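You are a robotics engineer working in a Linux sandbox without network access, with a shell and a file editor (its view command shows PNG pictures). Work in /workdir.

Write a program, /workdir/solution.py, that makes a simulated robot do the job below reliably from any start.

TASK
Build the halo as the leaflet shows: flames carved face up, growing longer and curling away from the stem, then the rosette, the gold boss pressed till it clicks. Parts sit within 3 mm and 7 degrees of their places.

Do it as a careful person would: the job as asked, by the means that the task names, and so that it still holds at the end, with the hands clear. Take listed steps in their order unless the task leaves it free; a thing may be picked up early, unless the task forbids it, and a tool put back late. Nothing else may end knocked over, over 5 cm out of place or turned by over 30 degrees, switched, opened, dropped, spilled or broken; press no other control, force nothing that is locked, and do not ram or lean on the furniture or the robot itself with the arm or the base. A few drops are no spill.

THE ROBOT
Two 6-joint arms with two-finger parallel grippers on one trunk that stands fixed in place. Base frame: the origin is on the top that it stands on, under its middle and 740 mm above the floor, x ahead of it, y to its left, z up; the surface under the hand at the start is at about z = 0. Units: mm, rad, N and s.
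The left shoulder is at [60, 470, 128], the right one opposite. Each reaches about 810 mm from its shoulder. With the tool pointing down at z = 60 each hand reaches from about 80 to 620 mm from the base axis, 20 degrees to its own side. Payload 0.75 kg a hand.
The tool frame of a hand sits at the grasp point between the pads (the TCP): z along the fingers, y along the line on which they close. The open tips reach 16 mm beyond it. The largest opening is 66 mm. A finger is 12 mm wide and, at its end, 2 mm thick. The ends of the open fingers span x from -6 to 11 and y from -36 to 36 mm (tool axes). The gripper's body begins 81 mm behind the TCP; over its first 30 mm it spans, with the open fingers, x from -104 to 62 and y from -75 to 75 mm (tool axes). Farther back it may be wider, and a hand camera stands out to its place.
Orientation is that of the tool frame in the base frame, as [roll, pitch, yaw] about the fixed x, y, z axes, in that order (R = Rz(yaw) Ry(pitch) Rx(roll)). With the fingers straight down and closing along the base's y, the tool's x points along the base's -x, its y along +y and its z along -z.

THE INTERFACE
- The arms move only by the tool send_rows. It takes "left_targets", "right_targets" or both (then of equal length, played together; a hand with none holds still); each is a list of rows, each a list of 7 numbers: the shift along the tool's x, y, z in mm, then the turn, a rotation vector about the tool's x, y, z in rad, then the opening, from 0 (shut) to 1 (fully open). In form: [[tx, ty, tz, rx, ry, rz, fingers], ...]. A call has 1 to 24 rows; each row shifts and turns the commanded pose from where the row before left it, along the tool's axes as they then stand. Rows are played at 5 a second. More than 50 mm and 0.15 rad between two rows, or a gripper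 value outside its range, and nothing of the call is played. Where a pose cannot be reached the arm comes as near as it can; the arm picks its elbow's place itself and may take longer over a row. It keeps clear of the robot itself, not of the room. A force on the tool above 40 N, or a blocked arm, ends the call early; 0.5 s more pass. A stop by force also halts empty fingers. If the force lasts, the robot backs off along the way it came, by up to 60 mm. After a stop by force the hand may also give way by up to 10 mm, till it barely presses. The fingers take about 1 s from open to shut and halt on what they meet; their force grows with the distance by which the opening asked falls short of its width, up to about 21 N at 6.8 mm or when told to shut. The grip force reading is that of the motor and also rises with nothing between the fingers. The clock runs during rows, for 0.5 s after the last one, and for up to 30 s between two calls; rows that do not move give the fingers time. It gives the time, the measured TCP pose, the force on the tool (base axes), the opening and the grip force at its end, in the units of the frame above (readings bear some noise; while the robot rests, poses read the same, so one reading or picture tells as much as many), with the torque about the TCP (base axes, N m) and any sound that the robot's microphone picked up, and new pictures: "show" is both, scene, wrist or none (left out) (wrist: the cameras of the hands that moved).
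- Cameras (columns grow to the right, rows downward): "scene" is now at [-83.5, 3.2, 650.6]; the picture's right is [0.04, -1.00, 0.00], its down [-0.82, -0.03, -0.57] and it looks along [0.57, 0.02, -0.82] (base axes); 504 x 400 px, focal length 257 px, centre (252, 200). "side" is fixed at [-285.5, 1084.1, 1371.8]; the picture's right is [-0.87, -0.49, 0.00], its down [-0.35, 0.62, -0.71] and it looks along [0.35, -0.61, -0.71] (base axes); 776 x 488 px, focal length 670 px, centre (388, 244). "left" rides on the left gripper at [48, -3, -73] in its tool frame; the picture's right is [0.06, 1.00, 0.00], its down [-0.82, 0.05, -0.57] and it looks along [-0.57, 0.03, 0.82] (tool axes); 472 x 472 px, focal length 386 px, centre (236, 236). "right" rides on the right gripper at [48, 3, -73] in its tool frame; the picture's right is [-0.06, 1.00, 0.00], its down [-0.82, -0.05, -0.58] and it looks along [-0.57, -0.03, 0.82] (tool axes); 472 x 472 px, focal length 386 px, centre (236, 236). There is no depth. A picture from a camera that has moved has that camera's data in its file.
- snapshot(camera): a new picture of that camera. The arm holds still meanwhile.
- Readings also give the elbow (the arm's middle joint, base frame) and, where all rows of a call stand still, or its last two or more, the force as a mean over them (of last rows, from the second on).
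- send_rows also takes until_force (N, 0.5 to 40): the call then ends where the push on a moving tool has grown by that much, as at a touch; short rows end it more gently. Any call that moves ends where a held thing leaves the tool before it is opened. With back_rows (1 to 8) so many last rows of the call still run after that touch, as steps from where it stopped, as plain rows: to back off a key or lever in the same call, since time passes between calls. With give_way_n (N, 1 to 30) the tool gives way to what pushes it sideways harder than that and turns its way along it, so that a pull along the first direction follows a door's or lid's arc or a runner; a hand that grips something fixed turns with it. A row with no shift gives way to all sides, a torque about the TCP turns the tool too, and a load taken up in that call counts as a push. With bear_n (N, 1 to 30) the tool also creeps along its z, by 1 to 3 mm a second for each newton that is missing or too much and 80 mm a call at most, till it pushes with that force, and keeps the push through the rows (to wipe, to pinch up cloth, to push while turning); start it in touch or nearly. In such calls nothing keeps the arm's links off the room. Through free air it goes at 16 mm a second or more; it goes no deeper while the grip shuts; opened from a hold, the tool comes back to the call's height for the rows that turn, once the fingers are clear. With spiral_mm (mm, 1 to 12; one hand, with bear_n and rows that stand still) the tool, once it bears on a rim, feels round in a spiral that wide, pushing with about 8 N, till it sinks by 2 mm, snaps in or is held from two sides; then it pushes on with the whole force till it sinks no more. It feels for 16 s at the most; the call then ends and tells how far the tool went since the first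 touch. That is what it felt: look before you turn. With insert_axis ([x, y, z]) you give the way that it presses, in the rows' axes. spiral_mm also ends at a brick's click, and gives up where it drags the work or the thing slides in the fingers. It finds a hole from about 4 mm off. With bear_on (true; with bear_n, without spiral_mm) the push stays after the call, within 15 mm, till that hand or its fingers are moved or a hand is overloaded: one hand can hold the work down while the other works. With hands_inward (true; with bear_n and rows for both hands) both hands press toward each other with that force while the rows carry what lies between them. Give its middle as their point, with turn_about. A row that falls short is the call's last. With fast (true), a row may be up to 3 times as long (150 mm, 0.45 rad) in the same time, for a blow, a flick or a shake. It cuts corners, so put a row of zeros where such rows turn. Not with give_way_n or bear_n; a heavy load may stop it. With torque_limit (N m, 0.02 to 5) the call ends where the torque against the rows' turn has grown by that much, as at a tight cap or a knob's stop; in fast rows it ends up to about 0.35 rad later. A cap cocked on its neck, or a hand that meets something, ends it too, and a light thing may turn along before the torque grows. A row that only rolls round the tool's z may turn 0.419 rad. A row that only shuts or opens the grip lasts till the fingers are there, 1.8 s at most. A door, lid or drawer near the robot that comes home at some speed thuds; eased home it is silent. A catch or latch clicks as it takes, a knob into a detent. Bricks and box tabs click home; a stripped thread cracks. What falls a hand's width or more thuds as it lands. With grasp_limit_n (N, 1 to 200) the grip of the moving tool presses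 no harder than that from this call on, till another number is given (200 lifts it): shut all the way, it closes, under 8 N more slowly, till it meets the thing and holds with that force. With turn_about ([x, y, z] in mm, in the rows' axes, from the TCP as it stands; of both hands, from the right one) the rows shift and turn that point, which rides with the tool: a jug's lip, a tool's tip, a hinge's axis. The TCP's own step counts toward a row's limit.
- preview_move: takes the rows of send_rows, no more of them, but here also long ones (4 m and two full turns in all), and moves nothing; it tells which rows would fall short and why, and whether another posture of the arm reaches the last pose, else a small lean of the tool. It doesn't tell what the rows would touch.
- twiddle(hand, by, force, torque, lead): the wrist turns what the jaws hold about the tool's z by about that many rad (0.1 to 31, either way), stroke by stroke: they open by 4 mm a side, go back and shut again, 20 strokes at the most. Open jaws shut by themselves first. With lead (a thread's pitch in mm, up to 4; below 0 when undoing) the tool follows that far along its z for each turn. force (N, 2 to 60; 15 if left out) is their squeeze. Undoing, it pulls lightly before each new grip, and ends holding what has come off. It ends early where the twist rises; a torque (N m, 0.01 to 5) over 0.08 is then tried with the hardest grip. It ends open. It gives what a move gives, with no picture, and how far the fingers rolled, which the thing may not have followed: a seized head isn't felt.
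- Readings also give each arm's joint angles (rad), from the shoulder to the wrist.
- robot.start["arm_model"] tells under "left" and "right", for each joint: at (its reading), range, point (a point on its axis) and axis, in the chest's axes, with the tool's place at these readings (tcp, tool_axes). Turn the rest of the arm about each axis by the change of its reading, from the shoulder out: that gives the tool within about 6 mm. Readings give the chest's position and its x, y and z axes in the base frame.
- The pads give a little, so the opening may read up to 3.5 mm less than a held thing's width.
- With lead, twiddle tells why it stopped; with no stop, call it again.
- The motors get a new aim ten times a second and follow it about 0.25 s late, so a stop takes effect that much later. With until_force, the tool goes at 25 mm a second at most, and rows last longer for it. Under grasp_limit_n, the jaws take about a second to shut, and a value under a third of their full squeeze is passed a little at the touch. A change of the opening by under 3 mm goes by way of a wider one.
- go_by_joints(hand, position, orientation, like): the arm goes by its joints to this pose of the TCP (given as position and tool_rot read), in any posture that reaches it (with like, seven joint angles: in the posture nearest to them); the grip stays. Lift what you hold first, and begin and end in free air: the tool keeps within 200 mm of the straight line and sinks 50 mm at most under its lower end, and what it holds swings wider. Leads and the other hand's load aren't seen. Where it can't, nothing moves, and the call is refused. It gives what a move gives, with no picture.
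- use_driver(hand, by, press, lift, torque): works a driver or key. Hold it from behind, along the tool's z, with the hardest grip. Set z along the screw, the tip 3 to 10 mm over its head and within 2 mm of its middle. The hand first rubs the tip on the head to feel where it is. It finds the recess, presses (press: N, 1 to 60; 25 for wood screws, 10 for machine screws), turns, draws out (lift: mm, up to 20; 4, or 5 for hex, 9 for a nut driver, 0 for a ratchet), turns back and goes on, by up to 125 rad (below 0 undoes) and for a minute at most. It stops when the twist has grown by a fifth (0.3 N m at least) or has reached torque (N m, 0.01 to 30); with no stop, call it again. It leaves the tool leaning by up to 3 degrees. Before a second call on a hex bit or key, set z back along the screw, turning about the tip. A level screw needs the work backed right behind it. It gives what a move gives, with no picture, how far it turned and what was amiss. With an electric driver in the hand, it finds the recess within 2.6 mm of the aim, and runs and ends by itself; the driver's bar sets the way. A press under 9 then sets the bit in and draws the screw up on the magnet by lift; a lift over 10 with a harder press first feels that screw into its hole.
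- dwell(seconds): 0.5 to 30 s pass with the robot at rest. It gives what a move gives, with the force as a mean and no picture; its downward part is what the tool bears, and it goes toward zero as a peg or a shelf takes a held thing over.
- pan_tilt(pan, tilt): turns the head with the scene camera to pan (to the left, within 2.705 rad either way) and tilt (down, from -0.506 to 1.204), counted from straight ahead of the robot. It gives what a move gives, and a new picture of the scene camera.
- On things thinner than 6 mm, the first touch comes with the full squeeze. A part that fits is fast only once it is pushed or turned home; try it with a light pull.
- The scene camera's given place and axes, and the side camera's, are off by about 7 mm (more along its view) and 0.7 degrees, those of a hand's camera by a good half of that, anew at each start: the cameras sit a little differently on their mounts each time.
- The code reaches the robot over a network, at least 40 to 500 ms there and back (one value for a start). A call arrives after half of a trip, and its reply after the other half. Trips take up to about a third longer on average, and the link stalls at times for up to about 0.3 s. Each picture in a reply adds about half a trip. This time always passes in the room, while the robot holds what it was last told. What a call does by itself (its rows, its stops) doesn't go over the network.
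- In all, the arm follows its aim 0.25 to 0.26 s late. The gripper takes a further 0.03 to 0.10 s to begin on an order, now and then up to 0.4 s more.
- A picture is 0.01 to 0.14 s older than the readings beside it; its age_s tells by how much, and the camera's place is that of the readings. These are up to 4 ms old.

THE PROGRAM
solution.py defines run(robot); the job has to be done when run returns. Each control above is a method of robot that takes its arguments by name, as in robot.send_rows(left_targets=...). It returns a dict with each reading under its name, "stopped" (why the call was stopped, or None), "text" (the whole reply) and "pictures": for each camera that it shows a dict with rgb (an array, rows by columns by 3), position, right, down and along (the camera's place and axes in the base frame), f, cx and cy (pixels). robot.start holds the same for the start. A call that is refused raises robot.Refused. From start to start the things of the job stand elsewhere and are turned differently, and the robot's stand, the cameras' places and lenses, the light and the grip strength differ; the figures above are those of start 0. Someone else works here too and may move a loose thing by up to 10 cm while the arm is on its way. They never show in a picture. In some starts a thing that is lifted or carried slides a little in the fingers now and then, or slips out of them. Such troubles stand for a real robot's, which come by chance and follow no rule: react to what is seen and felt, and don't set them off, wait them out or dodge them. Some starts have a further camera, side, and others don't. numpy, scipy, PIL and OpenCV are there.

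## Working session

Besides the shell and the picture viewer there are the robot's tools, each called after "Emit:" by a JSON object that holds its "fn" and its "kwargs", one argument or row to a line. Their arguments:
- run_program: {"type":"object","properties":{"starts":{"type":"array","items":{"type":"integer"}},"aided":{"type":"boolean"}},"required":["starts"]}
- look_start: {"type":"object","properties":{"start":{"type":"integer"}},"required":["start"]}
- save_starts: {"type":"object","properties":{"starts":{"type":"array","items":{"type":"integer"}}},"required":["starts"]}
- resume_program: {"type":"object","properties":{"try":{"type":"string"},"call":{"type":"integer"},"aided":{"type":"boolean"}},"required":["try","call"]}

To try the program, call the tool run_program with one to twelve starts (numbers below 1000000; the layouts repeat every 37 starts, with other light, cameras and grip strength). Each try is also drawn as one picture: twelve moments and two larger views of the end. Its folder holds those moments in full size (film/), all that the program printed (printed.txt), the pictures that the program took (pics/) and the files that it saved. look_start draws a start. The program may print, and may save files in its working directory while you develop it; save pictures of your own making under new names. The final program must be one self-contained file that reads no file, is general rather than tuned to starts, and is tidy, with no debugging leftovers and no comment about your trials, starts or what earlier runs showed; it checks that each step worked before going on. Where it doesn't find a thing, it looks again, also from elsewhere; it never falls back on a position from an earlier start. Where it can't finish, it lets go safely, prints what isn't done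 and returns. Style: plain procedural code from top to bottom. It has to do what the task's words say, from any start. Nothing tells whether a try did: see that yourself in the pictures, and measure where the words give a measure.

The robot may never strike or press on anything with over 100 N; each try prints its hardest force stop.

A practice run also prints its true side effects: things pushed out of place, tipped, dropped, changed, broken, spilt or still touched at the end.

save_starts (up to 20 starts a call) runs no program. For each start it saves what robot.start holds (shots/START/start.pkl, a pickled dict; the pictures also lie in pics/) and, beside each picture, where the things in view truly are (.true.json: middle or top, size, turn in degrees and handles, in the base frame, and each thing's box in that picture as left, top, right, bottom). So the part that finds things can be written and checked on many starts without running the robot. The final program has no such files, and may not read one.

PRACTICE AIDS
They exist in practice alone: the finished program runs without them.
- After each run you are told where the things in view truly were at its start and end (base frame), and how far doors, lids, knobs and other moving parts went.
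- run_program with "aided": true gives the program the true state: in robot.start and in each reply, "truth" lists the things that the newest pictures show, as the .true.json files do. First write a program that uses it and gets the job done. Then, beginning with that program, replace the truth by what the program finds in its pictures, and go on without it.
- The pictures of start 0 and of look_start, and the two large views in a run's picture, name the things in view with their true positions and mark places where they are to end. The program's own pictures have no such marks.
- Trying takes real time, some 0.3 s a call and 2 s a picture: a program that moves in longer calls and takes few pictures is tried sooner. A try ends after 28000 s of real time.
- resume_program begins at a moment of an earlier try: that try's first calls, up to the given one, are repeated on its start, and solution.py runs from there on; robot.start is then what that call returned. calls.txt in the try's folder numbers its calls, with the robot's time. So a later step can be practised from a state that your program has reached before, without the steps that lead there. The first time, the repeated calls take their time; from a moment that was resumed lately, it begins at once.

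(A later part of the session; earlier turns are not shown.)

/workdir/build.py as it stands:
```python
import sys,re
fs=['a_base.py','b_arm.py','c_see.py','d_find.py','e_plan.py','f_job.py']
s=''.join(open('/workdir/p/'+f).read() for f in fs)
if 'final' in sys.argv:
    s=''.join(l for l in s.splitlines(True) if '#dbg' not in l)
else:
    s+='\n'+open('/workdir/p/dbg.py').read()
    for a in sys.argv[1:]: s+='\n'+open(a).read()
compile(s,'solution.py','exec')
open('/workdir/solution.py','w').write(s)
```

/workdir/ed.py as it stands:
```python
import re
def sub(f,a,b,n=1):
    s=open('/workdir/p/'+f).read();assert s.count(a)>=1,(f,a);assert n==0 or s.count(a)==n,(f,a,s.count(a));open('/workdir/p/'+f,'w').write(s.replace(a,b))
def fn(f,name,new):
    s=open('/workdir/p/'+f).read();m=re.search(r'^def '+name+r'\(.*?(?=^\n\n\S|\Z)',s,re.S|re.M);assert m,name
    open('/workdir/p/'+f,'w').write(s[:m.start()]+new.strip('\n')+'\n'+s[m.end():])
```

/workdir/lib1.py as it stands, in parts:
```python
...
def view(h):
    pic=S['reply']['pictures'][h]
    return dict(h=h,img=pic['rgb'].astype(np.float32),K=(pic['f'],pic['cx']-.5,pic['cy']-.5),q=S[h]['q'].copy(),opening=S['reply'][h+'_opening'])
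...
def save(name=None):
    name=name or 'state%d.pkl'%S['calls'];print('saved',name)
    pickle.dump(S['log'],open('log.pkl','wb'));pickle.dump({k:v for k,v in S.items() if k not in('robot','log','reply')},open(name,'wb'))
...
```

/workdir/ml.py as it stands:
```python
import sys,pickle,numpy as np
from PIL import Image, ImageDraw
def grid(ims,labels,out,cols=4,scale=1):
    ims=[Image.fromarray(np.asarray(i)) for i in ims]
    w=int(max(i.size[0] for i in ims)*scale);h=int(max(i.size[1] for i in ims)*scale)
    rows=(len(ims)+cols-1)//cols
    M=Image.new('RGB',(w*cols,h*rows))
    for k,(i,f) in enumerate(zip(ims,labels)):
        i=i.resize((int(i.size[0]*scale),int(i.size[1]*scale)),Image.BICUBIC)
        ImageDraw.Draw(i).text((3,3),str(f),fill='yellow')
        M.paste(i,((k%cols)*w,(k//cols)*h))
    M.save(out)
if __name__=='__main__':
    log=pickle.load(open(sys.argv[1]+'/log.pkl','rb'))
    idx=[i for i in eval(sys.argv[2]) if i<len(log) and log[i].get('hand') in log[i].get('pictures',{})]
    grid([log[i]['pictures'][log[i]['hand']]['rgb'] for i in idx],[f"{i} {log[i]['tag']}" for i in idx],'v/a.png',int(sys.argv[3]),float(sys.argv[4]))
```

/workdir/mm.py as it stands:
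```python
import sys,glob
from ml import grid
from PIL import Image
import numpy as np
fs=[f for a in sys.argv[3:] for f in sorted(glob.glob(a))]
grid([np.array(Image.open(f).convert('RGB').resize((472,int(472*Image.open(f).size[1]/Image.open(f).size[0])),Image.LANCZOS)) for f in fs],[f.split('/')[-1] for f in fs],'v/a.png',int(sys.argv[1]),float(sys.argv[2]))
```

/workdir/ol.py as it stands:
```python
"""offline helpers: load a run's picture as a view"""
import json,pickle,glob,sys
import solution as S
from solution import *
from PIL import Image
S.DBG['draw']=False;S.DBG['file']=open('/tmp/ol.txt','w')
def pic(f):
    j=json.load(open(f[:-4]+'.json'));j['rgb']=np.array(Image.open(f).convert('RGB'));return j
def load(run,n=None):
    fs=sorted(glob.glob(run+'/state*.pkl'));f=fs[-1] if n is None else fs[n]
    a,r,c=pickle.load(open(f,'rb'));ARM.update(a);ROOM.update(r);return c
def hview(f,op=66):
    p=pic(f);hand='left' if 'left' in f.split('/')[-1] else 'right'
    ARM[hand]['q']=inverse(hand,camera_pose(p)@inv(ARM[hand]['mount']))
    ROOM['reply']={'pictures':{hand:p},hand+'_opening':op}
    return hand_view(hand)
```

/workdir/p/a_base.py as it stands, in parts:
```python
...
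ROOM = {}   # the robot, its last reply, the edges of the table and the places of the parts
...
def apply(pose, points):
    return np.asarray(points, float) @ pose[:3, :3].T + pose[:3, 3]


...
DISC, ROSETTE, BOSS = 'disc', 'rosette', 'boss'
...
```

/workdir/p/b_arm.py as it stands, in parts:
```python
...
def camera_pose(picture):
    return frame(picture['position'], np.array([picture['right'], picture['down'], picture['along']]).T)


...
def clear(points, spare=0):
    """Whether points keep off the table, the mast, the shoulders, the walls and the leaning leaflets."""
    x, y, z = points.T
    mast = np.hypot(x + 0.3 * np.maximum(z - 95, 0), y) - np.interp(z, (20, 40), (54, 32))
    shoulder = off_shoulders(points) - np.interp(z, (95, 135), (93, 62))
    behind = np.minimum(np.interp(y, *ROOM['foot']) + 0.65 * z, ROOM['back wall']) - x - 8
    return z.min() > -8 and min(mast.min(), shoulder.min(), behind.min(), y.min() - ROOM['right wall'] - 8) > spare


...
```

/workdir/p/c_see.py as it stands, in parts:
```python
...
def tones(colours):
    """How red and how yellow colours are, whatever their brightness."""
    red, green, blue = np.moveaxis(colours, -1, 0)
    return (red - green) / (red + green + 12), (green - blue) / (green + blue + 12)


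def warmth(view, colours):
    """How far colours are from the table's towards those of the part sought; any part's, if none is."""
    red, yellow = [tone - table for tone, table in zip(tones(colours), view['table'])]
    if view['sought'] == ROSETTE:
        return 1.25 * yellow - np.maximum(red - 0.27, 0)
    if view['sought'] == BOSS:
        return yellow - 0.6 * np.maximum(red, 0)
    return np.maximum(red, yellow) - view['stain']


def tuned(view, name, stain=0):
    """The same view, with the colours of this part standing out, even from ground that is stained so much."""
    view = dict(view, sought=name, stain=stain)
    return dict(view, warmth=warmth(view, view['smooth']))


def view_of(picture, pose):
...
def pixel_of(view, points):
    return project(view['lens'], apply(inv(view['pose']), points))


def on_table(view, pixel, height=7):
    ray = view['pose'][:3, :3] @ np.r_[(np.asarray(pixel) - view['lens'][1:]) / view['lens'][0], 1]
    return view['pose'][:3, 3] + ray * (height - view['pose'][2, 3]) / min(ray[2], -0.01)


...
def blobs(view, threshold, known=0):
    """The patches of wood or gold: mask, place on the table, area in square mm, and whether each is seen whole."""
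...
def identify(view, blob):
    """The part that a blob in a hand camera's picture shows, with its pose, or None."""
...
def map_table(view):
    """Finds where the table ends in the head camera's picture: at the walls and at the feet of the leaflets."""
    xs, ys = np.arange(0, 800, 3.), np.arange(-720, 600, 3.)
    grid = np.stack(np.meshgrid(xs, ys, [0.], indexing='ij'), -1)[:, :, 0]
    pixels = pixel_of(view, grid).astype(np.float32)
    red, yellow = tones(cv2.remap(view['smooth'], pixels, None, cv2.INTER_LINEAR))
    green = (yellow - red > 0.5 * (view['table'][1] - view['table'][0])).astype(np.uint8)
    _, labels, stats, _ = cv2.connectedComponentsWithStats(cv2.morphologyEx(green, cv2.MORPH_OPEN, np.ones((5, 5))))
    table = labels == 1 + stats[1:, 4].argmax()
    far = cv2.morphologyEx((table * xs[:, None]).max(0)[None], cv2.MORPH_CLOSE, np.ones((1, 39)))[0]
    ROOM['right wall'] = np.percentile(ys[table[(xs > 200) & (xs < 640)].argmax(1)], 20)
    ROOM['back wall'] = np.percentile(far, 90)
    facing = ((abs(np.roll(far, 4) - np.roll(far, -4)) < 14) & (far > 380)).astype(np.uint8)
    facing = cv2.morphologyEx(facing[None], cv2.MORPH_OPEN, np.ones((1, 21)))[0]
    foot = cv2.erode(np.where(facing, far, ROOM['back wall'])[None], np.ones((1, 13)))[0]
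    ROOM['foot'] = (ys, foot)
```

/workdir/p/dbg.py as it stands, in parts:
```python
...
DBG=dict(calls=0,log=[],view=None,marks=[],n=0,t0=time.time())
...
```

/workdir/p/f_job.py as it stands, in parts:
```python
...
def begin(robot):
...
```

View /workdir/v/a.png

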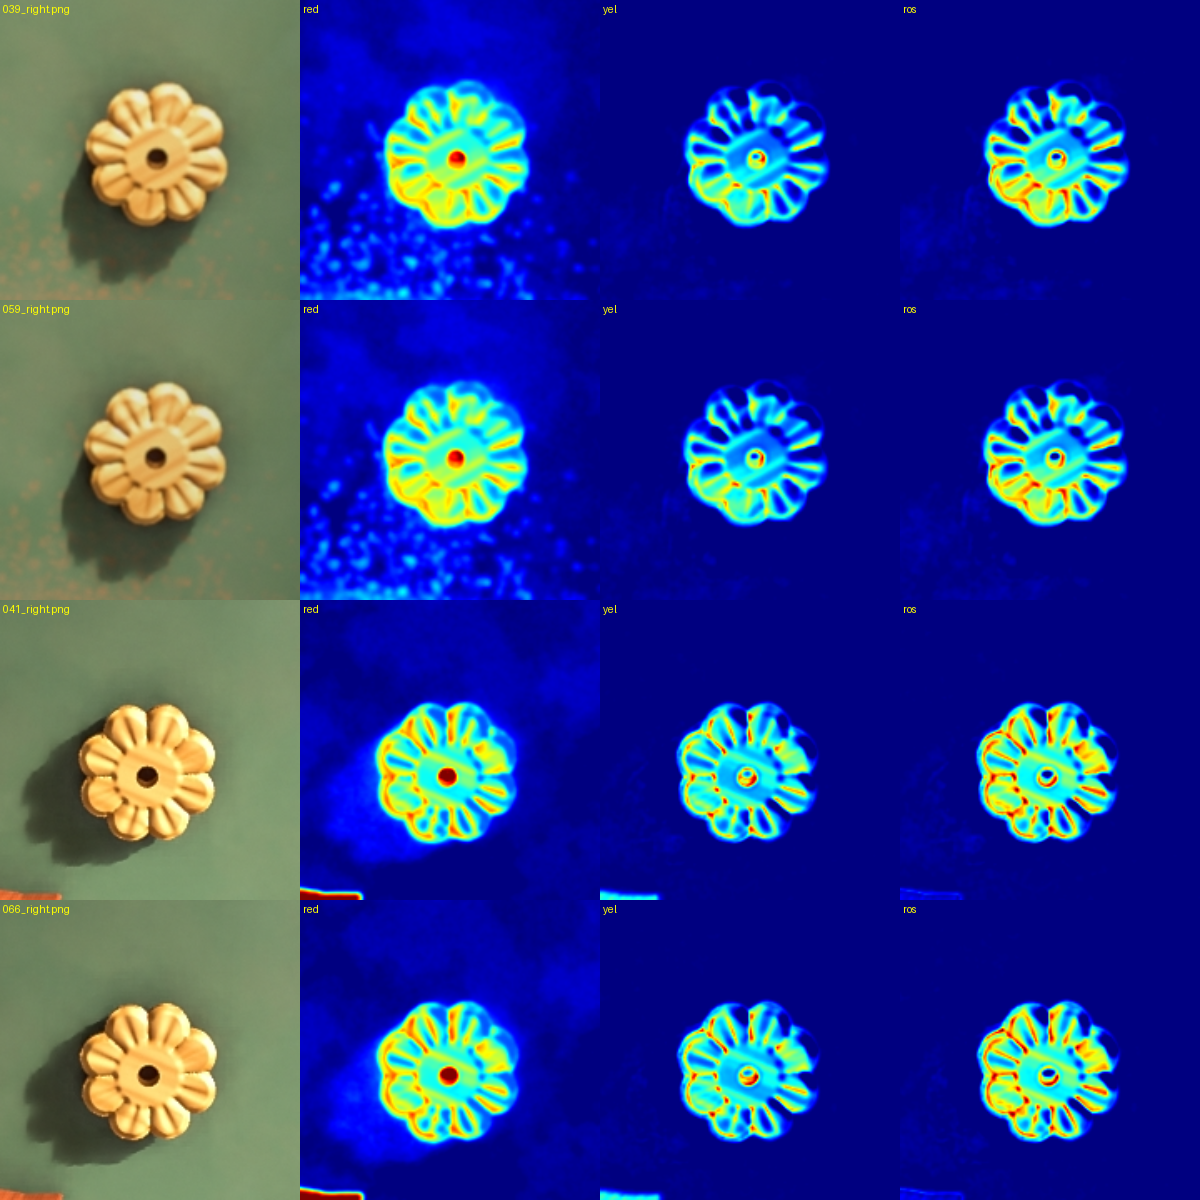

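```bash
cd /workdir; cat > /tmp/a.py <<'E'
from ol import *
from ml import grid
np.set_printoptions(precision=2)
for run,P,fs in (('runs/030_start26',(415,-328,7),['039']),('runs/030_start28',(207,-178,7),['041'])):
    class R: pass
    r=R();r.start=pickle.load(open('shots/%s/start.pkl'%run.split('start')[1],'rb'));begin(r)
    for f in fs:
        v=hview(run+'/pics/%s_right.png'%f);px=pixel_of(v,np.array(P,float)).astype(int)
        red,yel=tones(v['smooth']);red-=v['table'][0];yel-=v['table'][1]
        for k in range(-20,75,4):
            x,y=px[0]+int(k*.7),px[1]-int(k*.7)-5
            print(k,v['smooth'][y,x].round(),'%.2f %.2f'%(red[y,x],yel[y,x]))
f='runs/030_start26/pics/042_right.png';v=hview(f);red,yel=tones(v['smooth']);red-=v['table'][0];yel-=v['table'][1]
for x,y in ((80,300),(100,250),(350,450),(200,400),(50,430),(240,185),(420,60)): print('leaf',v['smooth'][y,x].round(),'%.2f %.2f'%(red[y,x],yel[y,x]))
E
python3 /tmp/a.py
```

```text
-20 [225. 170.  85.] 0.22 0.16
-16 [237. 196. 110.] 0.18 0.11
-12 [237. 198. 112.] 0.18 0.11
-8 [237. 199. 114.] 0.17 0.10
-4 [238. 197. 113.] 0.18 0.10
0 [237. 193. 109.] 0.19 0.11
4 [237. 188. 104.] 0.20 0.11
8 [234. 179.  95.] 0.22 0.13
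12 [235. 193. 110.] 0.18 0.10
16 [230. 177.  93.] 0.21 0.14
20 [234. 173.  86.] 0.23 0.16
24 [234. 177.  89.] 0.22 0.15
28 [232. 179.  91.] 0.21 0.15
32 [235. 198. 116.] 0.17 0.09
36 [152. 133.  80.] 0.15 0.07
40 [105. 109.  76.] 0.07 0.00
44 [108. 115.  80.] 0.06 0.01
48 [113. 123.  86.] 0.05 0.01
52 [113. 126.  89.] 0.03 0.00
56 [114. 128.  91.] 0.03 0.00
60 [118. 133.  95.] 0.03 0.00
64 [119. 134.  96.] 0.03 -0.00
68 [118. 135.  96.] 0.03 -0.00
72 [117. 134.  96.] 0.02 0.00
-20 [254. 208. 109.] 0.19 0.14
-16 [255. 200. 102.] 0.21 0.16
-12 [252. 185.  86.] 0.24 0.19
-8 [255. 216. 117.] 0.17 0.13
-4 [251. 204. 102.] 0.19 0.16
0 [216. 144.  55.] 0.28 0.27
4 [221. 150.  65.] 0.27 0.22
8 [255. 215. 116.] 0.17 0.14
12 [254. 229. 131.] 0.14 0.11
16 [248. 194.  96.] 0.21 0.17
20 [244. 202. 107.] 0.18 0.14
24 [255. 245. 157.] 0.11 0.06
28 [131. 124.  77.] 0.12 0.07
32 [111. 123.  90.] 0.04 -0.01
36 [113. 129.  94.] 0.02 -0.01
40 [116. 133.  97.] 0.02 -0.00
44 [118. 136. 100.] 0.02 -0.01
48 [121. 140. 102.] 0.02 -0.01
52 [124. 142. 104.] 0.02 -0.01
56 [125. 145. 105.] 0.02 -0.00
60 [125. 145. 105.] 0.02 -0.00
64 [123. 144. 104.] 0.02 -0.00
68 [123. 143. 106.] 0.02 -0.01
72 [121. 143. 105.] 0.01 -0.01
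leaf [232. 227. 206.] 0.09 -0.11
leaf [231. 228. 212.] 0.09 -0.12
leaf [219. 218. 216.] 0.08 -0.15
leaf [61. 29. 16.] 0.39 0.07
leaf [205. 160. 101.] 0.20 0.06
leaf [131.  61.  37.] 0.42 0.07
leaf [107.  71.  58.] 0.27 -0.06
```

```bash
cd /workdir; cp -r p p_old30; cat > /tmp/e.py <<'E'
from ed import *
sub('c_see.py',"""    if view['sought'] == ROSETTE:
        return 1.25""","""    yellow = yellow + (colours[..., :2].min(-1) - 150).clip(0, 60) / 400    # strong light washes the yellow out
    if view['sought'] == ROSETTE:
        return 1.25""")
E
python3 /tmp/e.py; python3 build.py; cat > /tmp/a.py <<'E'
from ol import *
from ml import grid
ims=[];labs=[]
S.DBG['file']=sys.stdout
for run,P in (('runs/030_start26',(415,-328,7)),('runs/030_start28',(207,-178,7))):
    class R: pass
    r=R();r.start=pickle.load(open('shots/%s/start.pkl'%run.split('start')[1],'rb'));begin(r)
    n=0
    for f in sorted(glob.glob(run+'/pics/*_right.png'))[1:]:
        v=hview(f);px=pixel_of(v,np.array(P,float))
        if 50<px[0]<420 and 50<px[1]<420 and apply(inv(v['pose']),P)[2]>50 and not v['hidden'][int(px[1]),int(px[0])]:
            x,y=int(px[0]),int(px[1]);sl=np.s_[max(0,y-90):y+90,max(0,x-90):x+90]
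            print(f,px,v['table'])
            def g(a): return cv2.resize(cv2.applyColorMap((a[sl]*600).clip(0,255).astype(np.uint8),cv2.COLORMAP_JET)[...,::-1],(200,200))
            ims+=[cv2.resize(v['image'][sl].astype(np.uint8),(200,200)),g(v['warmth']),g(tuned(v,ROSETTE)['warmth'])];labs+=[f[-13:],'all','ros']
            for tv in (v,tuned(v,ROSETTE)):
                for b in blobs(tv,0.17):
                    if norm(b['place']-P)<40: identify(tv,b)
            n+=1
            if n==4: break
grid(ims,labs,'v/a.png',6,1)
E
python3 /tmp/a.py
```

```text
runs/030_start26/pics/039_right.png [239.  172.8] (np.float32(-0.08794834), np.float32(0.16045521))
   like rosette 0.87 0.7 110 [ 414.8 -326.3    7.8]
   like left long flame 0.61 0.11 25 [ 429.7 -342.6    2.3]
   like right long flame 0.61 0.09 20 [ 414.9 -306.7    1.3]
   like rosette 0.89 0.92 142 [ 414.8 -326.3    7.9]
   like right long flame 0.63 0.11 26 [ 413.  -305.9    4.1]
   like left long flame 0.64 0.12 27 [ 427.5 -342.1    9.4]
runs/030_start26/pics/059_right.png [238.2 173.7] (np.float32(-0.08822674), np.float32(0.16109174))
   like rosette 0.85 0.71 108 [ 414.6 -326.4    7.9]
   like left short flame 0.63 0.13 25 [ 407.8 -318.1    4.1]
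   like right long flame 0.61 0.08 18 [ 414.6 -306.8    2. ]
   like rosette 0.88 0.93 146 [ 414.6 -326.3    8.1]
   like left short flame 0.64 0.19 35 [ 419.1 -337.4    0.6]
   like right short flame 0.62 0.2 38 [ 426.6 -335.5   -2.5]
runs/030_start26/pics/068_right.png [297.8 322.6] (np.float32(-0.08749834), np.float32(0.15972367))
   like rosette 0.83 0.75 190 [ 412.8 -323.6    9.7]
   like right short flame 0.67 0.19 49 [ 413.3 -334.4    5. ]
   like right medium flame 0.66 0.13 36 [ 415.8 -335.2   -0.4]
   like rosette 0.89 0.85 208 [ 412.9 -323.6    9.5]
   like left short flame 0.64 0.22 59 [ 423.  -331.5   -9. ]
   like right short flame 0.69 0.26 63 [ 411.3 -335.5    8.5]
runs/030_start26/pics/069_right.png [362.8  75.1] (np.float32(-0.08722373), np.float32(0.16592678))
   like rosette 0.9 0.72 161 [ 413.  -329.2    7.5]
   like left short flame 0.63 0.16 38 [ 406.8 -337.3   -0.1]
   like right medium flame 0.63 0.15 32 [ 428.3 -328.     1.6]
   like rosette 0.88 0.88 197 [ 413.  -329.3    7.7]
   like left short flame 0.64 0.19 45 [ 406.2 -336.8   -2.4]
   like right short flame 0.64 0.19 41 [ 423.7 -328.3    1.1]
runs/030_start28/pics/041_right.png [252.1 172.8] (np.float32(-0.088892795), np.float32(0.15534396))
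   like rosette 0.91 0.79 119 [ 212.6 -171.9    3.6]
   like right long flame 0.63 0.13 32 [ 227.5 -186.8    2.4]
   like right medium flame 0.62 0.15 30 [ 204.4 -158.     0.1]
   like rosette 0.92 0.89 132 [ 212.6 -171.9    3.7]
   like right long flame 0.63 0.12 30 [ 198.  -186.4    1.8]
   like right short flame 0.62 0.25 45 [ 221.  -180.7   -4.6]
runs/030_start28/pics/066_right.png [252.8 170.5] (np.float32(-0.08939068), np.float32(0.15564278))
   like rosette 0.91 0.77 118 [ 212.4 -172.     3.5]
   like right long flame 0.63 0.13 33 [ 199.  -185.6   -0.5]
   like right short flame 0.64 0.17 32 [ 208.1 -163.2    4. ]
   like rosette 0.91 0.87 132 [ 212.4 -172.     3.5]
   like right short flame 0.66 0.23 42 [ 206.2 -164.8    8.5]
   like left short flame 0.65 0.19 35 [ 205.5 -163.     2.5]
runs/030_start28/pics/071_right.png [201.9 287.1] (np.float32(-0.08829756), np.float32(0.15647657))
   like rosette 0.92 0.79 216 [ 212.4 -170.9    5.2]
   like right medium flame 0.67 0.24 60 [ 201.1 -179.     0.7]
   like right short flame 0.68 0.22 55 [ 203.1 -179.5    6.4]
   like rosette 0.94 0.83 226 [ 212.4 -170.9    5.2]
   like right short flame 0.66 0.23 56 [ 210.2 -157.9   -1.6]
   like right medium flame 0.67 0.23 60 [ 199.1 -179.6    3.4]
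```

View /workdir/v/a.png

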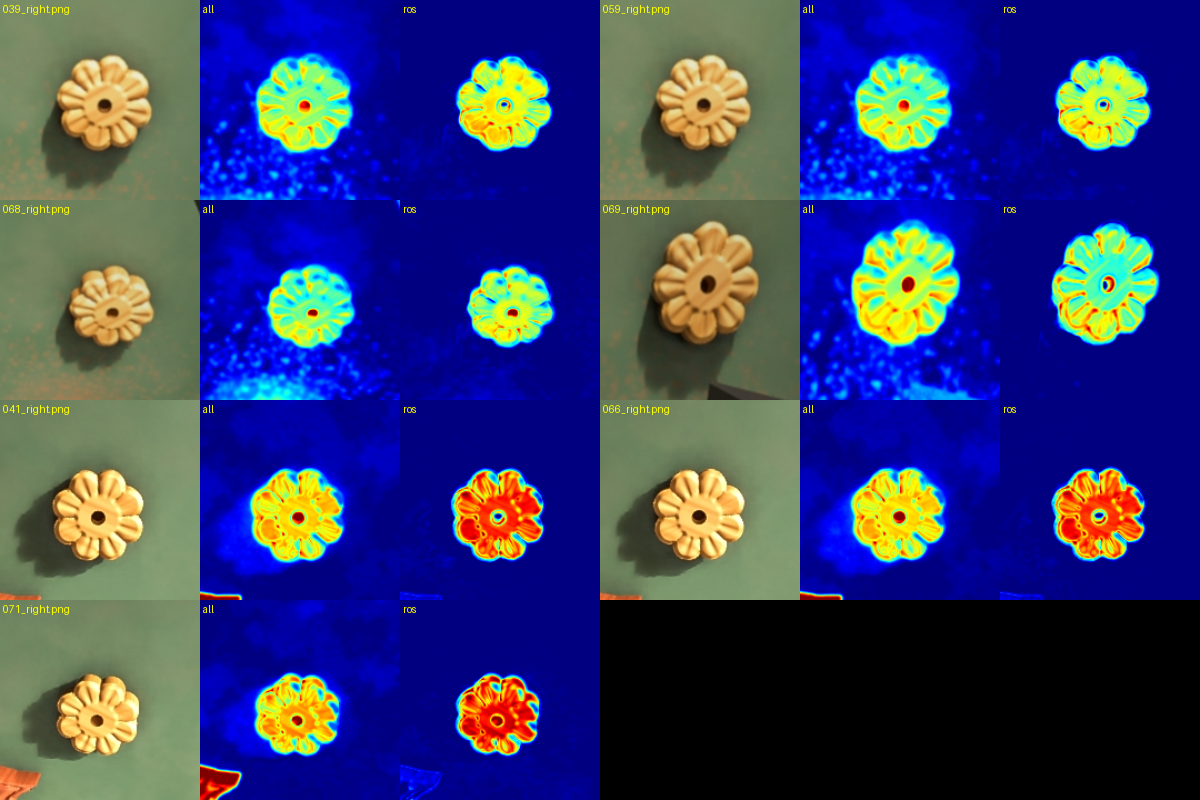

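```bash
cd /workdir; ls shots/12/pics; python3 - <<'E'
import json,glob
for n in range(37):
    t=json.load(open(f'shots/{n}/pics/000_scene.true.json'))
    t=t if isinstance(t,list) else t.get('things',t)
    print(n,[(x['name'][:7],x['centre'],x.get('size'),x['yaw']) for x in t if 'leaflet' in x['name']])
E
python3 - <<'E'
from PIL import Image
a=Image.open('/workdir/start0/pics/000_side.png');b=Image.open('/workdir/shots/0/pics/000_side.png');print(b.size)
b.resize((1552,976),Image.LANCZOS).save('/workdir/v/a.png')
E
```

```text
000_left.json
000_left.png
000_left.true.json
000_right.json
000_right.png
000_right.true.json
000_scene.json
000_scene.png
000_scene.true.json
000_side.json
000_side.png
000_side.true.json
0 []
1 [('halo le', [619.0, -10.0, 133.0], [420.0, 193.0, 265.0], -90.0)]
2 [('halo le', [619.0, -10.0, 133.0], [420.0, 193.0, 265.0], -90.0)]
3 [('halo le', [612.0, 43.0, 133.0], [420.0, 193.0, 265.0], -91.0)]
4 [('halo le', [534.0, -2.0, 133.0], [420.0, 193.0, 265.0], -92.0)]
5 [('lantern', [618.0, 790.0, 133.0], [420.0, 193.0, 265.0], -90.0)]
6 [('halo le', [596.0, -10.0, 133.0], [420.0, 193.0, 265.0], -89.0)]
7 [('halo le', [576.0, -44.0, 133.0], [420.0, 193.0, 265.0], -91.0)]
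8 [('halo le', [616.0, -15.0, 133.0], [420.0, 193.0, 265.0], -89.0)]
9 []
10 [('halo le', [552.0, -60.0, 133.0], [420.0, 193.0, 265.0], -86.0)]
11 [('halo le', [609.0, -7.0, 133.0], [420.0, 193.0, 265.0], -90.0)]
12 [('halo le', [569.0, -60.0, 133.0], [420.0, 193.0, 265.0], -90.0)]
13 [('halo le', [619.0, -10.0, 133.0], [420.0, 193.0, 265.0], -90.0)]
14 [('halo le', [619.0, -10.0, 133.0], [420.0, 193.0, 265.0], -90.0)]
15 [('halo le', [552.0, 7.0, 133.0], [420.0, 193.0, 265.0], -90.0)]
16 [('halo le', [579.0, -65.0, 133.0], [420.0, 193.0, 265.0], -101.0)]
17 [('lantern', [568.0, 790.0, 133.0], [420.0, 193.0, 265.0], -90.0)]
18 []
19 [('halo le', [610.0, -43.0, 133.0], [420.0, 193.0, 265.0], -87.0)]
20 [('lantern', [618.0, 740.0, 133.0], [420.0, 193.0, 265.0], -90.0)]
21 [('lantern', [619.0, 790.0, 133.0], [420.0, 193.0, 265.0], -90.0)]
22 [('halo le', [619.0, 51.0, 133.0], [420.0, 193.0, 265.0], -89.0)]
23 [('halo le', [619.0, -10.0, 133.0], [420.0, 193.0, 265.0], -90.0)]
24 [('lantern', [618.0, 790.0, 133.0], [420.0, 193.0, 265.0], -90.0)]
25 []
26 [('halo le', [559.0, 9.0, 133.0], [420.0, 193.0, 265.0], -90.0)]
27 [('lantern', [568.0, 790.0, 133.0], [420.0, 193.0, 265.0], -90.0)]
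28 [('halo le', [601.0, -3.0, 133.0], [420.0, 193.0, 265.0], -90.0)]
29 [('halo le', [589.0, -43.0, 133.0], [420.0, 193.0, 265.0], -88.0)]
30 []
31 []
32 [('halo le', [619.0, -10.0, 133.0], [420.0, 193.0, 265.0], -90.0)]
33 []
34 [('halo le', [557.0, -99.0, 133.0], [420.0, 193.0, 265.0], -93.0)]
35 [('lantern', [619.0, 590.0, 133.0], [420.0, 193.0, 265.0], -90.0)]
36 [('halo le', [619.0, -10.0, 133.0], [420.0, 193.0, 265.0], -90.0)]
(776, 488)
```

View /workdir/v/a.png

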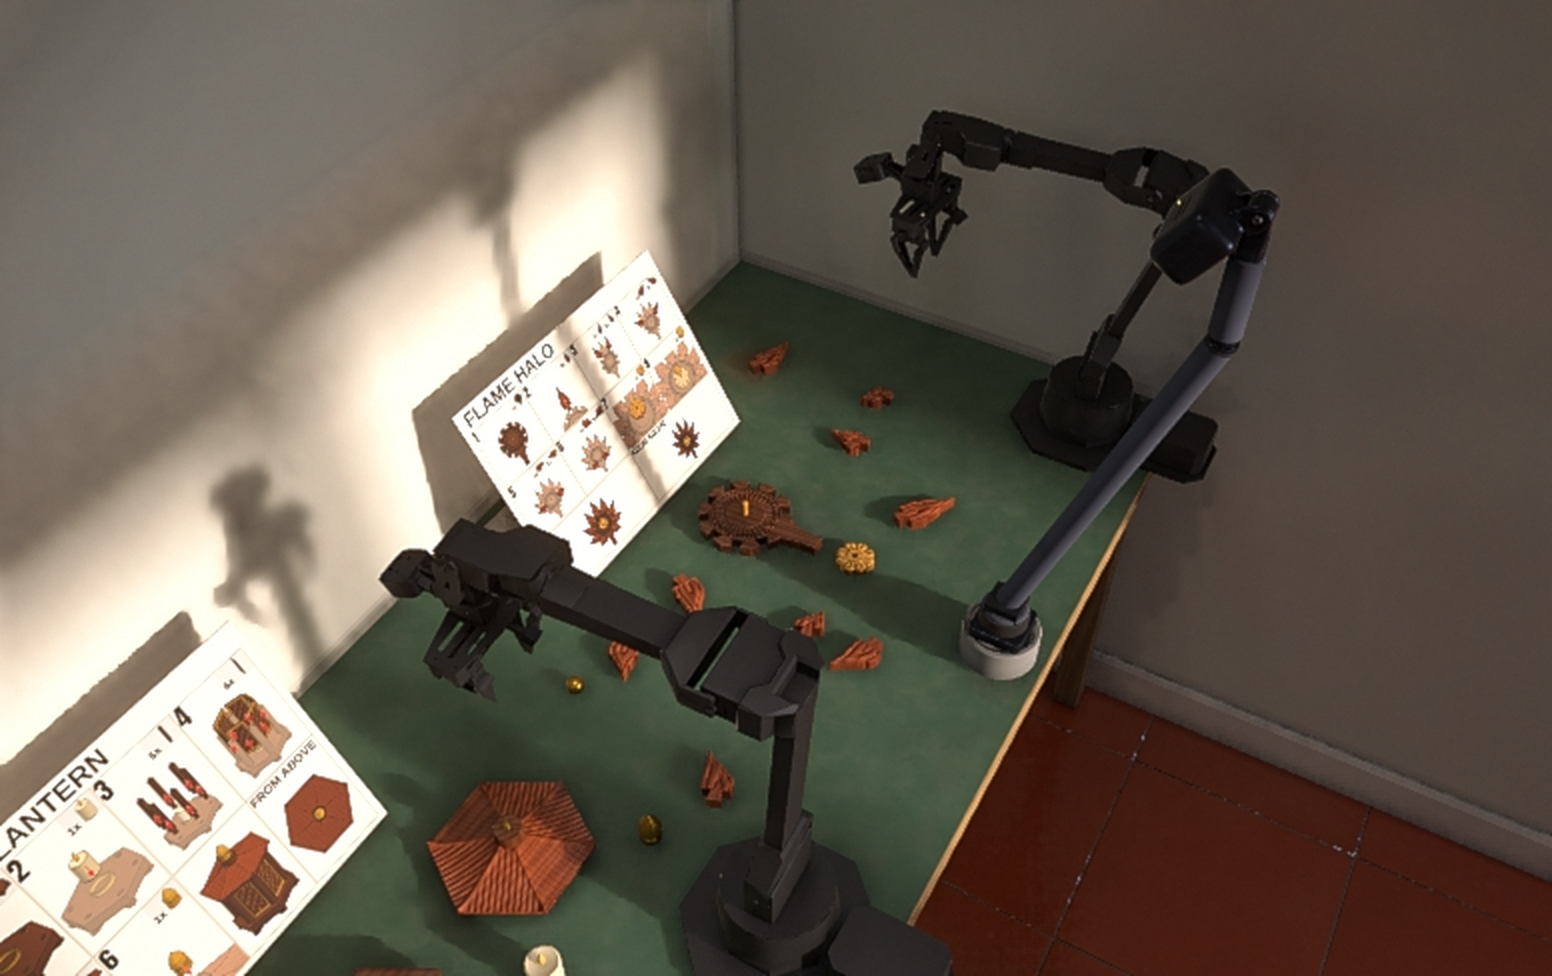

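```bash
cd /workdir; cat > /tmp/a.py <<'E'
from ol import *
p=pic('shots/0/pics/000_side.png');v=view_of(p,camera_pose(p))
for px,h in (((648,250),265),((452,415),265),((741,420),2),((228,622),265),((386,814),2)):
    print(on_table(v,np.array(px)/2-.25,h))
E
python3 /tmp/a.py; grep -h -A14 "## 2[34][0-9] pick left tiny" runs/030_start12/log.txt | cut -c1-150 | head -30
```

```text
[ 648.4 -200.8  265. ]
[666.6 210.  265. ]
[ 503.5 -204.9    2. ]
[663.6 584.3 265. ]
[516.8 583.7   2. ]
## 240 pick left tiny flame left [13.8 -1.2 18.5 | 0.0 0.0 0.0]
241 l t842 [315.8 449.5 212. ] F [5.4, -0.4, 0.3] op 44.1    
242 l t846 [506.4 249.5  32.1] F [1.1, -0.6, 3.0] op 57.0 P   
    miss [-0.6 -0.6 -0.4 | 0.1 -0.0 -0.1] dq [-2.6 -0.   1.5  2.6 -0.9 -1.4] lead [ 0.6 -7.9  2.  -1.1 -7.1 -2.6] run [-380  915   49    4  -79  -29]
   sight left tiny flame 200 1.0 [-0.8 0.7 0.2 | 0.3 0.4 0.2]
243 l t848 [506.5 251.7   2.6] F [2.1, -0.6, 4.3] op 57.0    
    miss [-0.1 0.3 -0.2 | 0.0 -0.0 -0.0] dq [ 0.3 -0.6  1.7  0.6 -1.2  0.6] lead [ 1.5 -7.5  1.8 -1.  -6.8 -1.8] run [  3  35  41  -1 -77   0]
244 l t850 [506.4 251.7   1.9] F [2.0, -0.4, 5.9] op 38.0    
245 l t853 [505.8 252.3  34.2] F [1.4, -1.2, -7.3] op 38.0 P   
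    miss [-0.7 0.8 -2.3 | 0.3 0.3 0.2] dq [ 0.1  4.8 -0.2  2.1  2.7 -3.7] lead [  0.7 -40.1 -10.8  -0.9   0.3  -1.5] run [  0 -44 -45   0  89   0]
   hold 136 0.99 [0.0 -0.2 -0.4 | 0.3 1.1 -0.0] vs grasp [0.3 -0.4 0.5 | 0.4 1.1 0.1]
## 245 insert left tiny flame left
246 l t858 [210.4  39.4  60.8] F [4.9, -13.4, -0.9] op 38.0    
247 l t861 [131.9  27.6  60.3] F [1.7, -11.6, -1.0] op 38.0 P   
    miss [1.0 -0.1 -1.4 | -0.3 -0.1 0.2] dq [  1.6  -0.7   6.2   1.3 -10.3  -2.6] lead [ -3.6 -29.3  -2.7  -0.7   2.5   6.6] run [-965 -205  296    3 
```

```bash
cd /workdir; cat > /tmp/e.py <<'E'
from ed import *
sub('b_arm.py',"+ 0.65 * z, ROOM['back wall']) - x - 8","+ 0.47 * z, ROOM['back wall']) - x - 8")
sub('c_see.py',"np.ones((1, 13)))[0]\n    ROOM['foot']","np.ones((1, 19)))[0]\n    ROOM['foot']")
E
python3 /tmp/e.py; python3 build.py; cat tp.py | head -60; ls /tmp/*.py
```

```text
import tv
from tv import *
import time
G=vars(tv)
ev=[]
def fpick(hand,name,grasp):
    t=np.degrees(slant(grasp@DOWN));ev.append(name[:9]+':'+hand[0]+(' lean%d'%t if t>1 else ''));ROOM['last'][name]=ROOM['at'].pop(name);return True
def fput(hand,name,spot): ev[-1]+='>%d,%d'%tuple(spot[:2,3]);ROOM['at'][name]=spot;return True
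def ffit(hand,name): ev.pop();return True
def fnudge(name): ev.append('NUDGE '+name+str(middle(name)));raise StopIteration
G.update(say=lambda *a:0,pick=fpick,put=fput,fit_part=ffit,survey=lambda w:True,study_disc=lambda v:True,pinpoint_halo=lambda:True,dbg_save=lambda *a:0,nudge=fnudge)
for st in [int(a) for a in sys.argv[1:] if a.isdigit()] or range(37):
    t0=time.time();s,v=setup(st);P=places(st);ev.clear()
    ROOM.update(at={n:T for n,T in P.items() if n in PART},last={},fitted=[],strays=[(T[:3,3],90 if 'roof' in n else 20) for n,T in P.items() if n in('lantern roof','bud finial')])
    try:
        ok=set_out_disc()
        for n in ORDER: ok=ok and (n not in P or add(n))
    except StopIteration: ok=False
    print(st,ok,'%.0fs'%(time.time()-t0),round(np.degrees(heading(ROOM['site']))),ev,flush=True)
/tmp/a.py
/tmp/e.py
/tmp/t.py
/tmp/t2.py
/tmp/tr.py
/tmp/x.py
```

```bash
cd /workdir; cat tv.py; (python3 tp.py $(seq 0 18) > /tmp/p1.txt 2>&1 &  python3 tp.py $(seq 19 36) > /tmp/p2.txt 2>&1; wait); cat /tmp/p1.txt /tmp/p2.txt | cut -c1-220
```

```text
import sys,os
src=''.join(open('/workdir/p/'+f).read() for f in ('a_base.py','b_arm.py','c_see.py','d_find.py','e_plan.py','f_job.py','dbg.py'))
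exec(src)
os.chdir('/workdir')
from truths import truth as TR
NAME={'halo disc':DISC,'lotus rosette':ROSETTE,'gold boss':BOSS}
def tpose(t):
    n=NAME.get(t['name'],t['name']);a=np.radians(t['yaw'])
    if n==DISC: return flat(*t['centre'][:2],a+np.pi/2)@shift(26,0,0)
    if n not in FLAMES: return flat(*t['centre'][:2],a)
    P=PART[n]['solids'][0][0];return flat(*t['centre'][:2],a)@frame(-(P.min(0)+P.max(0))/2)
def places(st): return {NAME.get(n,n):tpose(t) for n,t in TR(st).items()}
def setup(st):
    s=pickle.load(open(f'/workdir/shots/{st}/start.pkl','rb'));ROOM.update(reply=s)
    for h in SIDE:
        T=read_pose(s,h);ARM[h]=dict(aim=inverse(h,T),q=inverse(h,T),calibration=np.zeros(12),mount=inv(T)@camera_pose(s['pictures'][h]),lead=np.zeros((2,6)),hold=None,parked=False,grip=66)
    p=s['pictures']['scene'];v=view_of(p,camera_pose(p));map_table(v);return s,v
DBG['draw']=False
def dbg_note(*a): pass
if __name__=='__main__':
  for st in range(37):
    s,v=setup(st);P=places(st);B=blobs(v,.17)
    C={n:apply(T,PART[n]['centre']) if n in PART else T[:3,3] for n,T in P.items()}
    miss=[n[:9] for n in PART if n in C and min(norm((b['place']-C[n])[:2]) for b in B)>25]
    extra=[(b['place'][:2].round().tolist(),int(b['area'])) for b in B if min(norm((b['place']-c)[:2]) for c in C.values())>30]
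    d=max([r for b in B for r in likeness(v,b,[DISC])],key=lambda r:r[0],default=None)
    ys,ft=ROOM['foot'];lf=P.get('halo leaflet')
    print(st,'wall',ROOM['right wall'],ROOM['back wall'],'foot',[int(np.interp(y,ys,ft)) for y in range(-400,500,100)],'L',None if lf is None else (lf[:2,3]-[96,0]),'disc',d and (round(d[0],2),show6(gap(d[2],P[DISC]))),miss,extra)
0 True 7s 18 ['left tiny:l>286,197', 'rosette:r>290,-190', 'disc:r>200,0', 'crown fla:r>195,-254']
1 True 9s -162 ['crown fla:r>348,-302', 'left medi:l>282,204', 'disc:r>200,0']
2 True 8s 18 ['crown fla:r>273,-228', 'boss:l>270,170', 'disc:r>200,0', 'right lon:r lean22>293,-230']
3 True 10s 54 ['right med:l>335,256', 'right tin:r>286,-197', 'disc:r>210,0', 'crown fla:r lean22>349,-283']
4 True 9s 87 ['rosette:r>310,-170', 'boss:l>130,170', 'disc:l>200,0', 'left shor:r lean22>139,-197']
5 True 8s 162 ['right tin:r>247,-197', 'disc:r>200,0', 'left medi:l lean11>354,271']
6 False 9s 18 ['right med:l>277,199', 'rosette:r>270,-190', 'disc:r>200,0', 'NUDGE right long flame[ 593.6 -269.6    7. ]']
7 True 8s -129 ['crown fla:r>226,-399', 'disc:l>210,0', 'left shor:r>400,-378']
8 True 9s 126 ['boss:l>290,190', 'disc:r>200,0', 'crown fla:r lean35>367,-339', 'left shor:r lean11>299,-216', 'right tin:r lean11>364,-295']
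9 True 8s 18 ['disc:r>200,0', 'crown fla:r lean22>215,-250', 'left long:l>309,253']
10 True 7s 54 ['disc:l>220,0', 'crown fla:r>213,-254', 'left tiny:l lean8>382,329']
11 True 9s 18 ['right lon:r>354,-303', 'disc:r lean11>200,0', 'crown fla:r lean8>394,-409', 'boss:l>270,170', 'left long:l>350,194', 'left medi:l lean11>413,250', 'right med:l>397,379']
12 True 10s 18 ['left long:l>336,265', 'right lon:r>372,-360', 'disc:r>200,0']
13 True 11s 18 ['disc:l>200,0', 'left medi:l>354,271', 'right sho:l>297,208', 'right tin:r lean22>388,-337']
14 True 10s 18 ['disc:l>200,0', 'crown fla:r lean22>394,-409', 'right lon:r lean11>402,-388', 'right med:r lean11>376,-358']
15 True 10s 126 ['disc:r>200,0', 'right lon:r>327,-330']
16 True 8s -162 ['disc:r>200,0', 'right tin:r lean11>306,-217']
17 True 12s 18 ['disc:l>200,0', 'crown fla:r>397,-371', 'right lon:r lean11>149,-214', 'right sho:l>257,189', 'rosette:l lean11>290,190']
18 True 6s 126 ['disc:r>200,0']
19 True 7s 18 ['disc:l>200,0', 'right lon:l lean11>373,122', 'rosette:r>270,-190']
20 True 7s 87 ['right med:l lean8>276,219', 'disc:r>200,0', 'left long:l>153,242', 'left medi:l>353,290']
21 True 10s 18 ['boss:l>270,170', 'disc:l>200,0', 'crown fla:r>308,-234', 'left medi:l lean8>358,281', 'left tiny:r lean8>307,-217']
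22 True 8s 18 ['left long:l>274,343', 'boss:r>270,-170', 'disc:r>200,0']
23 True 9s 126 ['crown fla:r>330,-245', 'left long:l>316,285', 'right lon:r>128,-230', 'disc:r>200,0']
24 True 8s 18 ['disc:r>200,0', 'crown fla:r>308,-234', 'right tin:r>331,-237']
25 True 8s 54 ['disc:l>200,0', 'right med:r lean22>339,-262']
26 True 10s 87 ['right med:l>276,219', 'disc:r>200,0', 'crown fla:r lean22>273,-228', 'left long:l lean11>373,322', 'right lon:r lean11>299,-227']
27 True 8s -162 ['right tin:l>263,194', 'disc:r>200,0', 'left tiny:l>125,196']
28 True 10s 18 ['disc:r>200,0', 'right lon:r>402,-388', 'right med:l lean11>294,208', 'left tiny:l>322,232', 'boss:l lean11>310,210']
29 True 6s 18 ['disc:r>200,0']
30 True 6s 18 ['left medi:l>282,224', 'disc:r>200,0', 'left tiny:r lean11>287,-197', 'right tin:r>311,-217']
31 True 11s 162 ['disc:r>200,0', 'crown fla:r>394,-409', 'right lon:r lean11>391,-379', 'left shor:r>363,-300']
32 True 9s 54 ['disc:l>200,0', 'left medi:r lean11>286,-205']
33 True 10s -90 ['disc:r>210,0', 'right sho:l>118,194', 'left tiny:l>282,193']
34 True 9s 126 ['disc:r>200,0', 'crown fla:r lean22>273,-228']
35 True 13s 54 ['left medi:l>282,204', 'disc:r>200,0', 'crown fla:r>420,-293', 'left long:r lean22>372,-199', 'right med:l lean34>277,199', 'right tin:r>292,-197']
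36 True 14s 18 ['disc:l>200,0', 'crown fla:r>152,-220', 'right lon:r lean11>367,-290', 'left shor:r lean11>363,-300', 'left tiny:l>362,290', 'right tin:r>388,-337', 'boss:l lean11>390,330']
```

```bash
cd /workdir; for v in "0.52 19" "0.52 15" "0.5 15" "0.47 13"; do set -- $v; sed -i -E "s/\+ 0\.[0-9]+ \* z, ROOM\['back wall'\]/+ $1 * z, ROOM['back wall']/" p/b_arm.py; sed -i -E "s/np.ones\(\(1, 1[0-9]\)\)\)\[0\]$/np.ones((1, $2)))[0]/" p/c_see.py; echo $v; python3 tp.py 6 8 | cut -c1-200; done; python3 tv.py | head -8 | tail -3; python3 mm.py 1 2 shots/6/pics/000_scene.png
```

```text
0.52 19
6 False 10s 18 ['right med:l>277,199', 'rosette:r>270,-190', 'disc:r>200,0', 'NUDGE right long flame[ 593.6 -269.6    7. ]']
8 True 10s 126 ['boss:l>290,190', 'disc:r>200,0', 'crown fla:r lean35>367,-339', 'left shor:r lean11>299,-216', 'right tin:r lean11>364,-295']
0.52 15
6 False 9s 18 ['right med:l>277,199', 'rosette:r>270,-190', 'disc:r>200,0', 'NUDGE right long flame[ 593.6 -269.6    7. ]']
8 True 10s 126 ['boss:l>290,190', 'disc:r>200,0', 'crown fla:r lean24>367,-339', 'left shor:r lean11>299,-216', 'right tin:r lean11>364,-295']
0.5 15
6 False 9s 18 ['right med:l>277,199', 'rosette:r>270,-190', 'disc:r>200,0', 'NUDGE right long flame[ 593.6 -269.6    7. ]']
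8 True 10s 126 ['boss:l>290,190', 'disc:r>200,0', 'crown fla:r lean24>367,-339', 'left shor:r lean11>299,-216', 'right tin:r lean11>364,-295']
0.47 13
6 False 9s 18 ['right med:l>277,199', 'rosette:r>270,-190', 'disc:r>200,0', 'NUDGE right long flame[ 593.6 -269.6    7. ]']
8 True 10s 126 ['boss:l>290,190', 'disc:r>200,0', 'crown fla:r lean24>367,-339', 'left shor:r lean11>299,-216', 'right tin:r lean11>364,-295']
5 wall -570.0 714.0 foot [708, 708, 507, 507, 507, 507, 507, 711, 714] L None disc (np.float64(0.81), '[-9.7 -1.7 0.0 | 0.0 0.0 0.0]') [] [([465.0, 91.0], 243)]
6 wall -591.0 753.0 foot [753, 753, 513, 513, 513, 513, 513, 753, 753] L [500. -10.] disc (np.float64(0.91), '[6.1 0.1 0.0 | 0.0 0.0 -2.0]') ['boss'] [([570.0, -335.0], 183), ([252.0, 468.0], 1026)]
7 wall -573.0 738.0 foot [738, 738, 483, 483, 483, 486, 738, 738, 738] L [480. -44.] disc (np.float64(0.85), '[2.8 2.0 0.0 | 0.0 0.0 -3.0]') [] [([243.0, 458.0], 876)]
```

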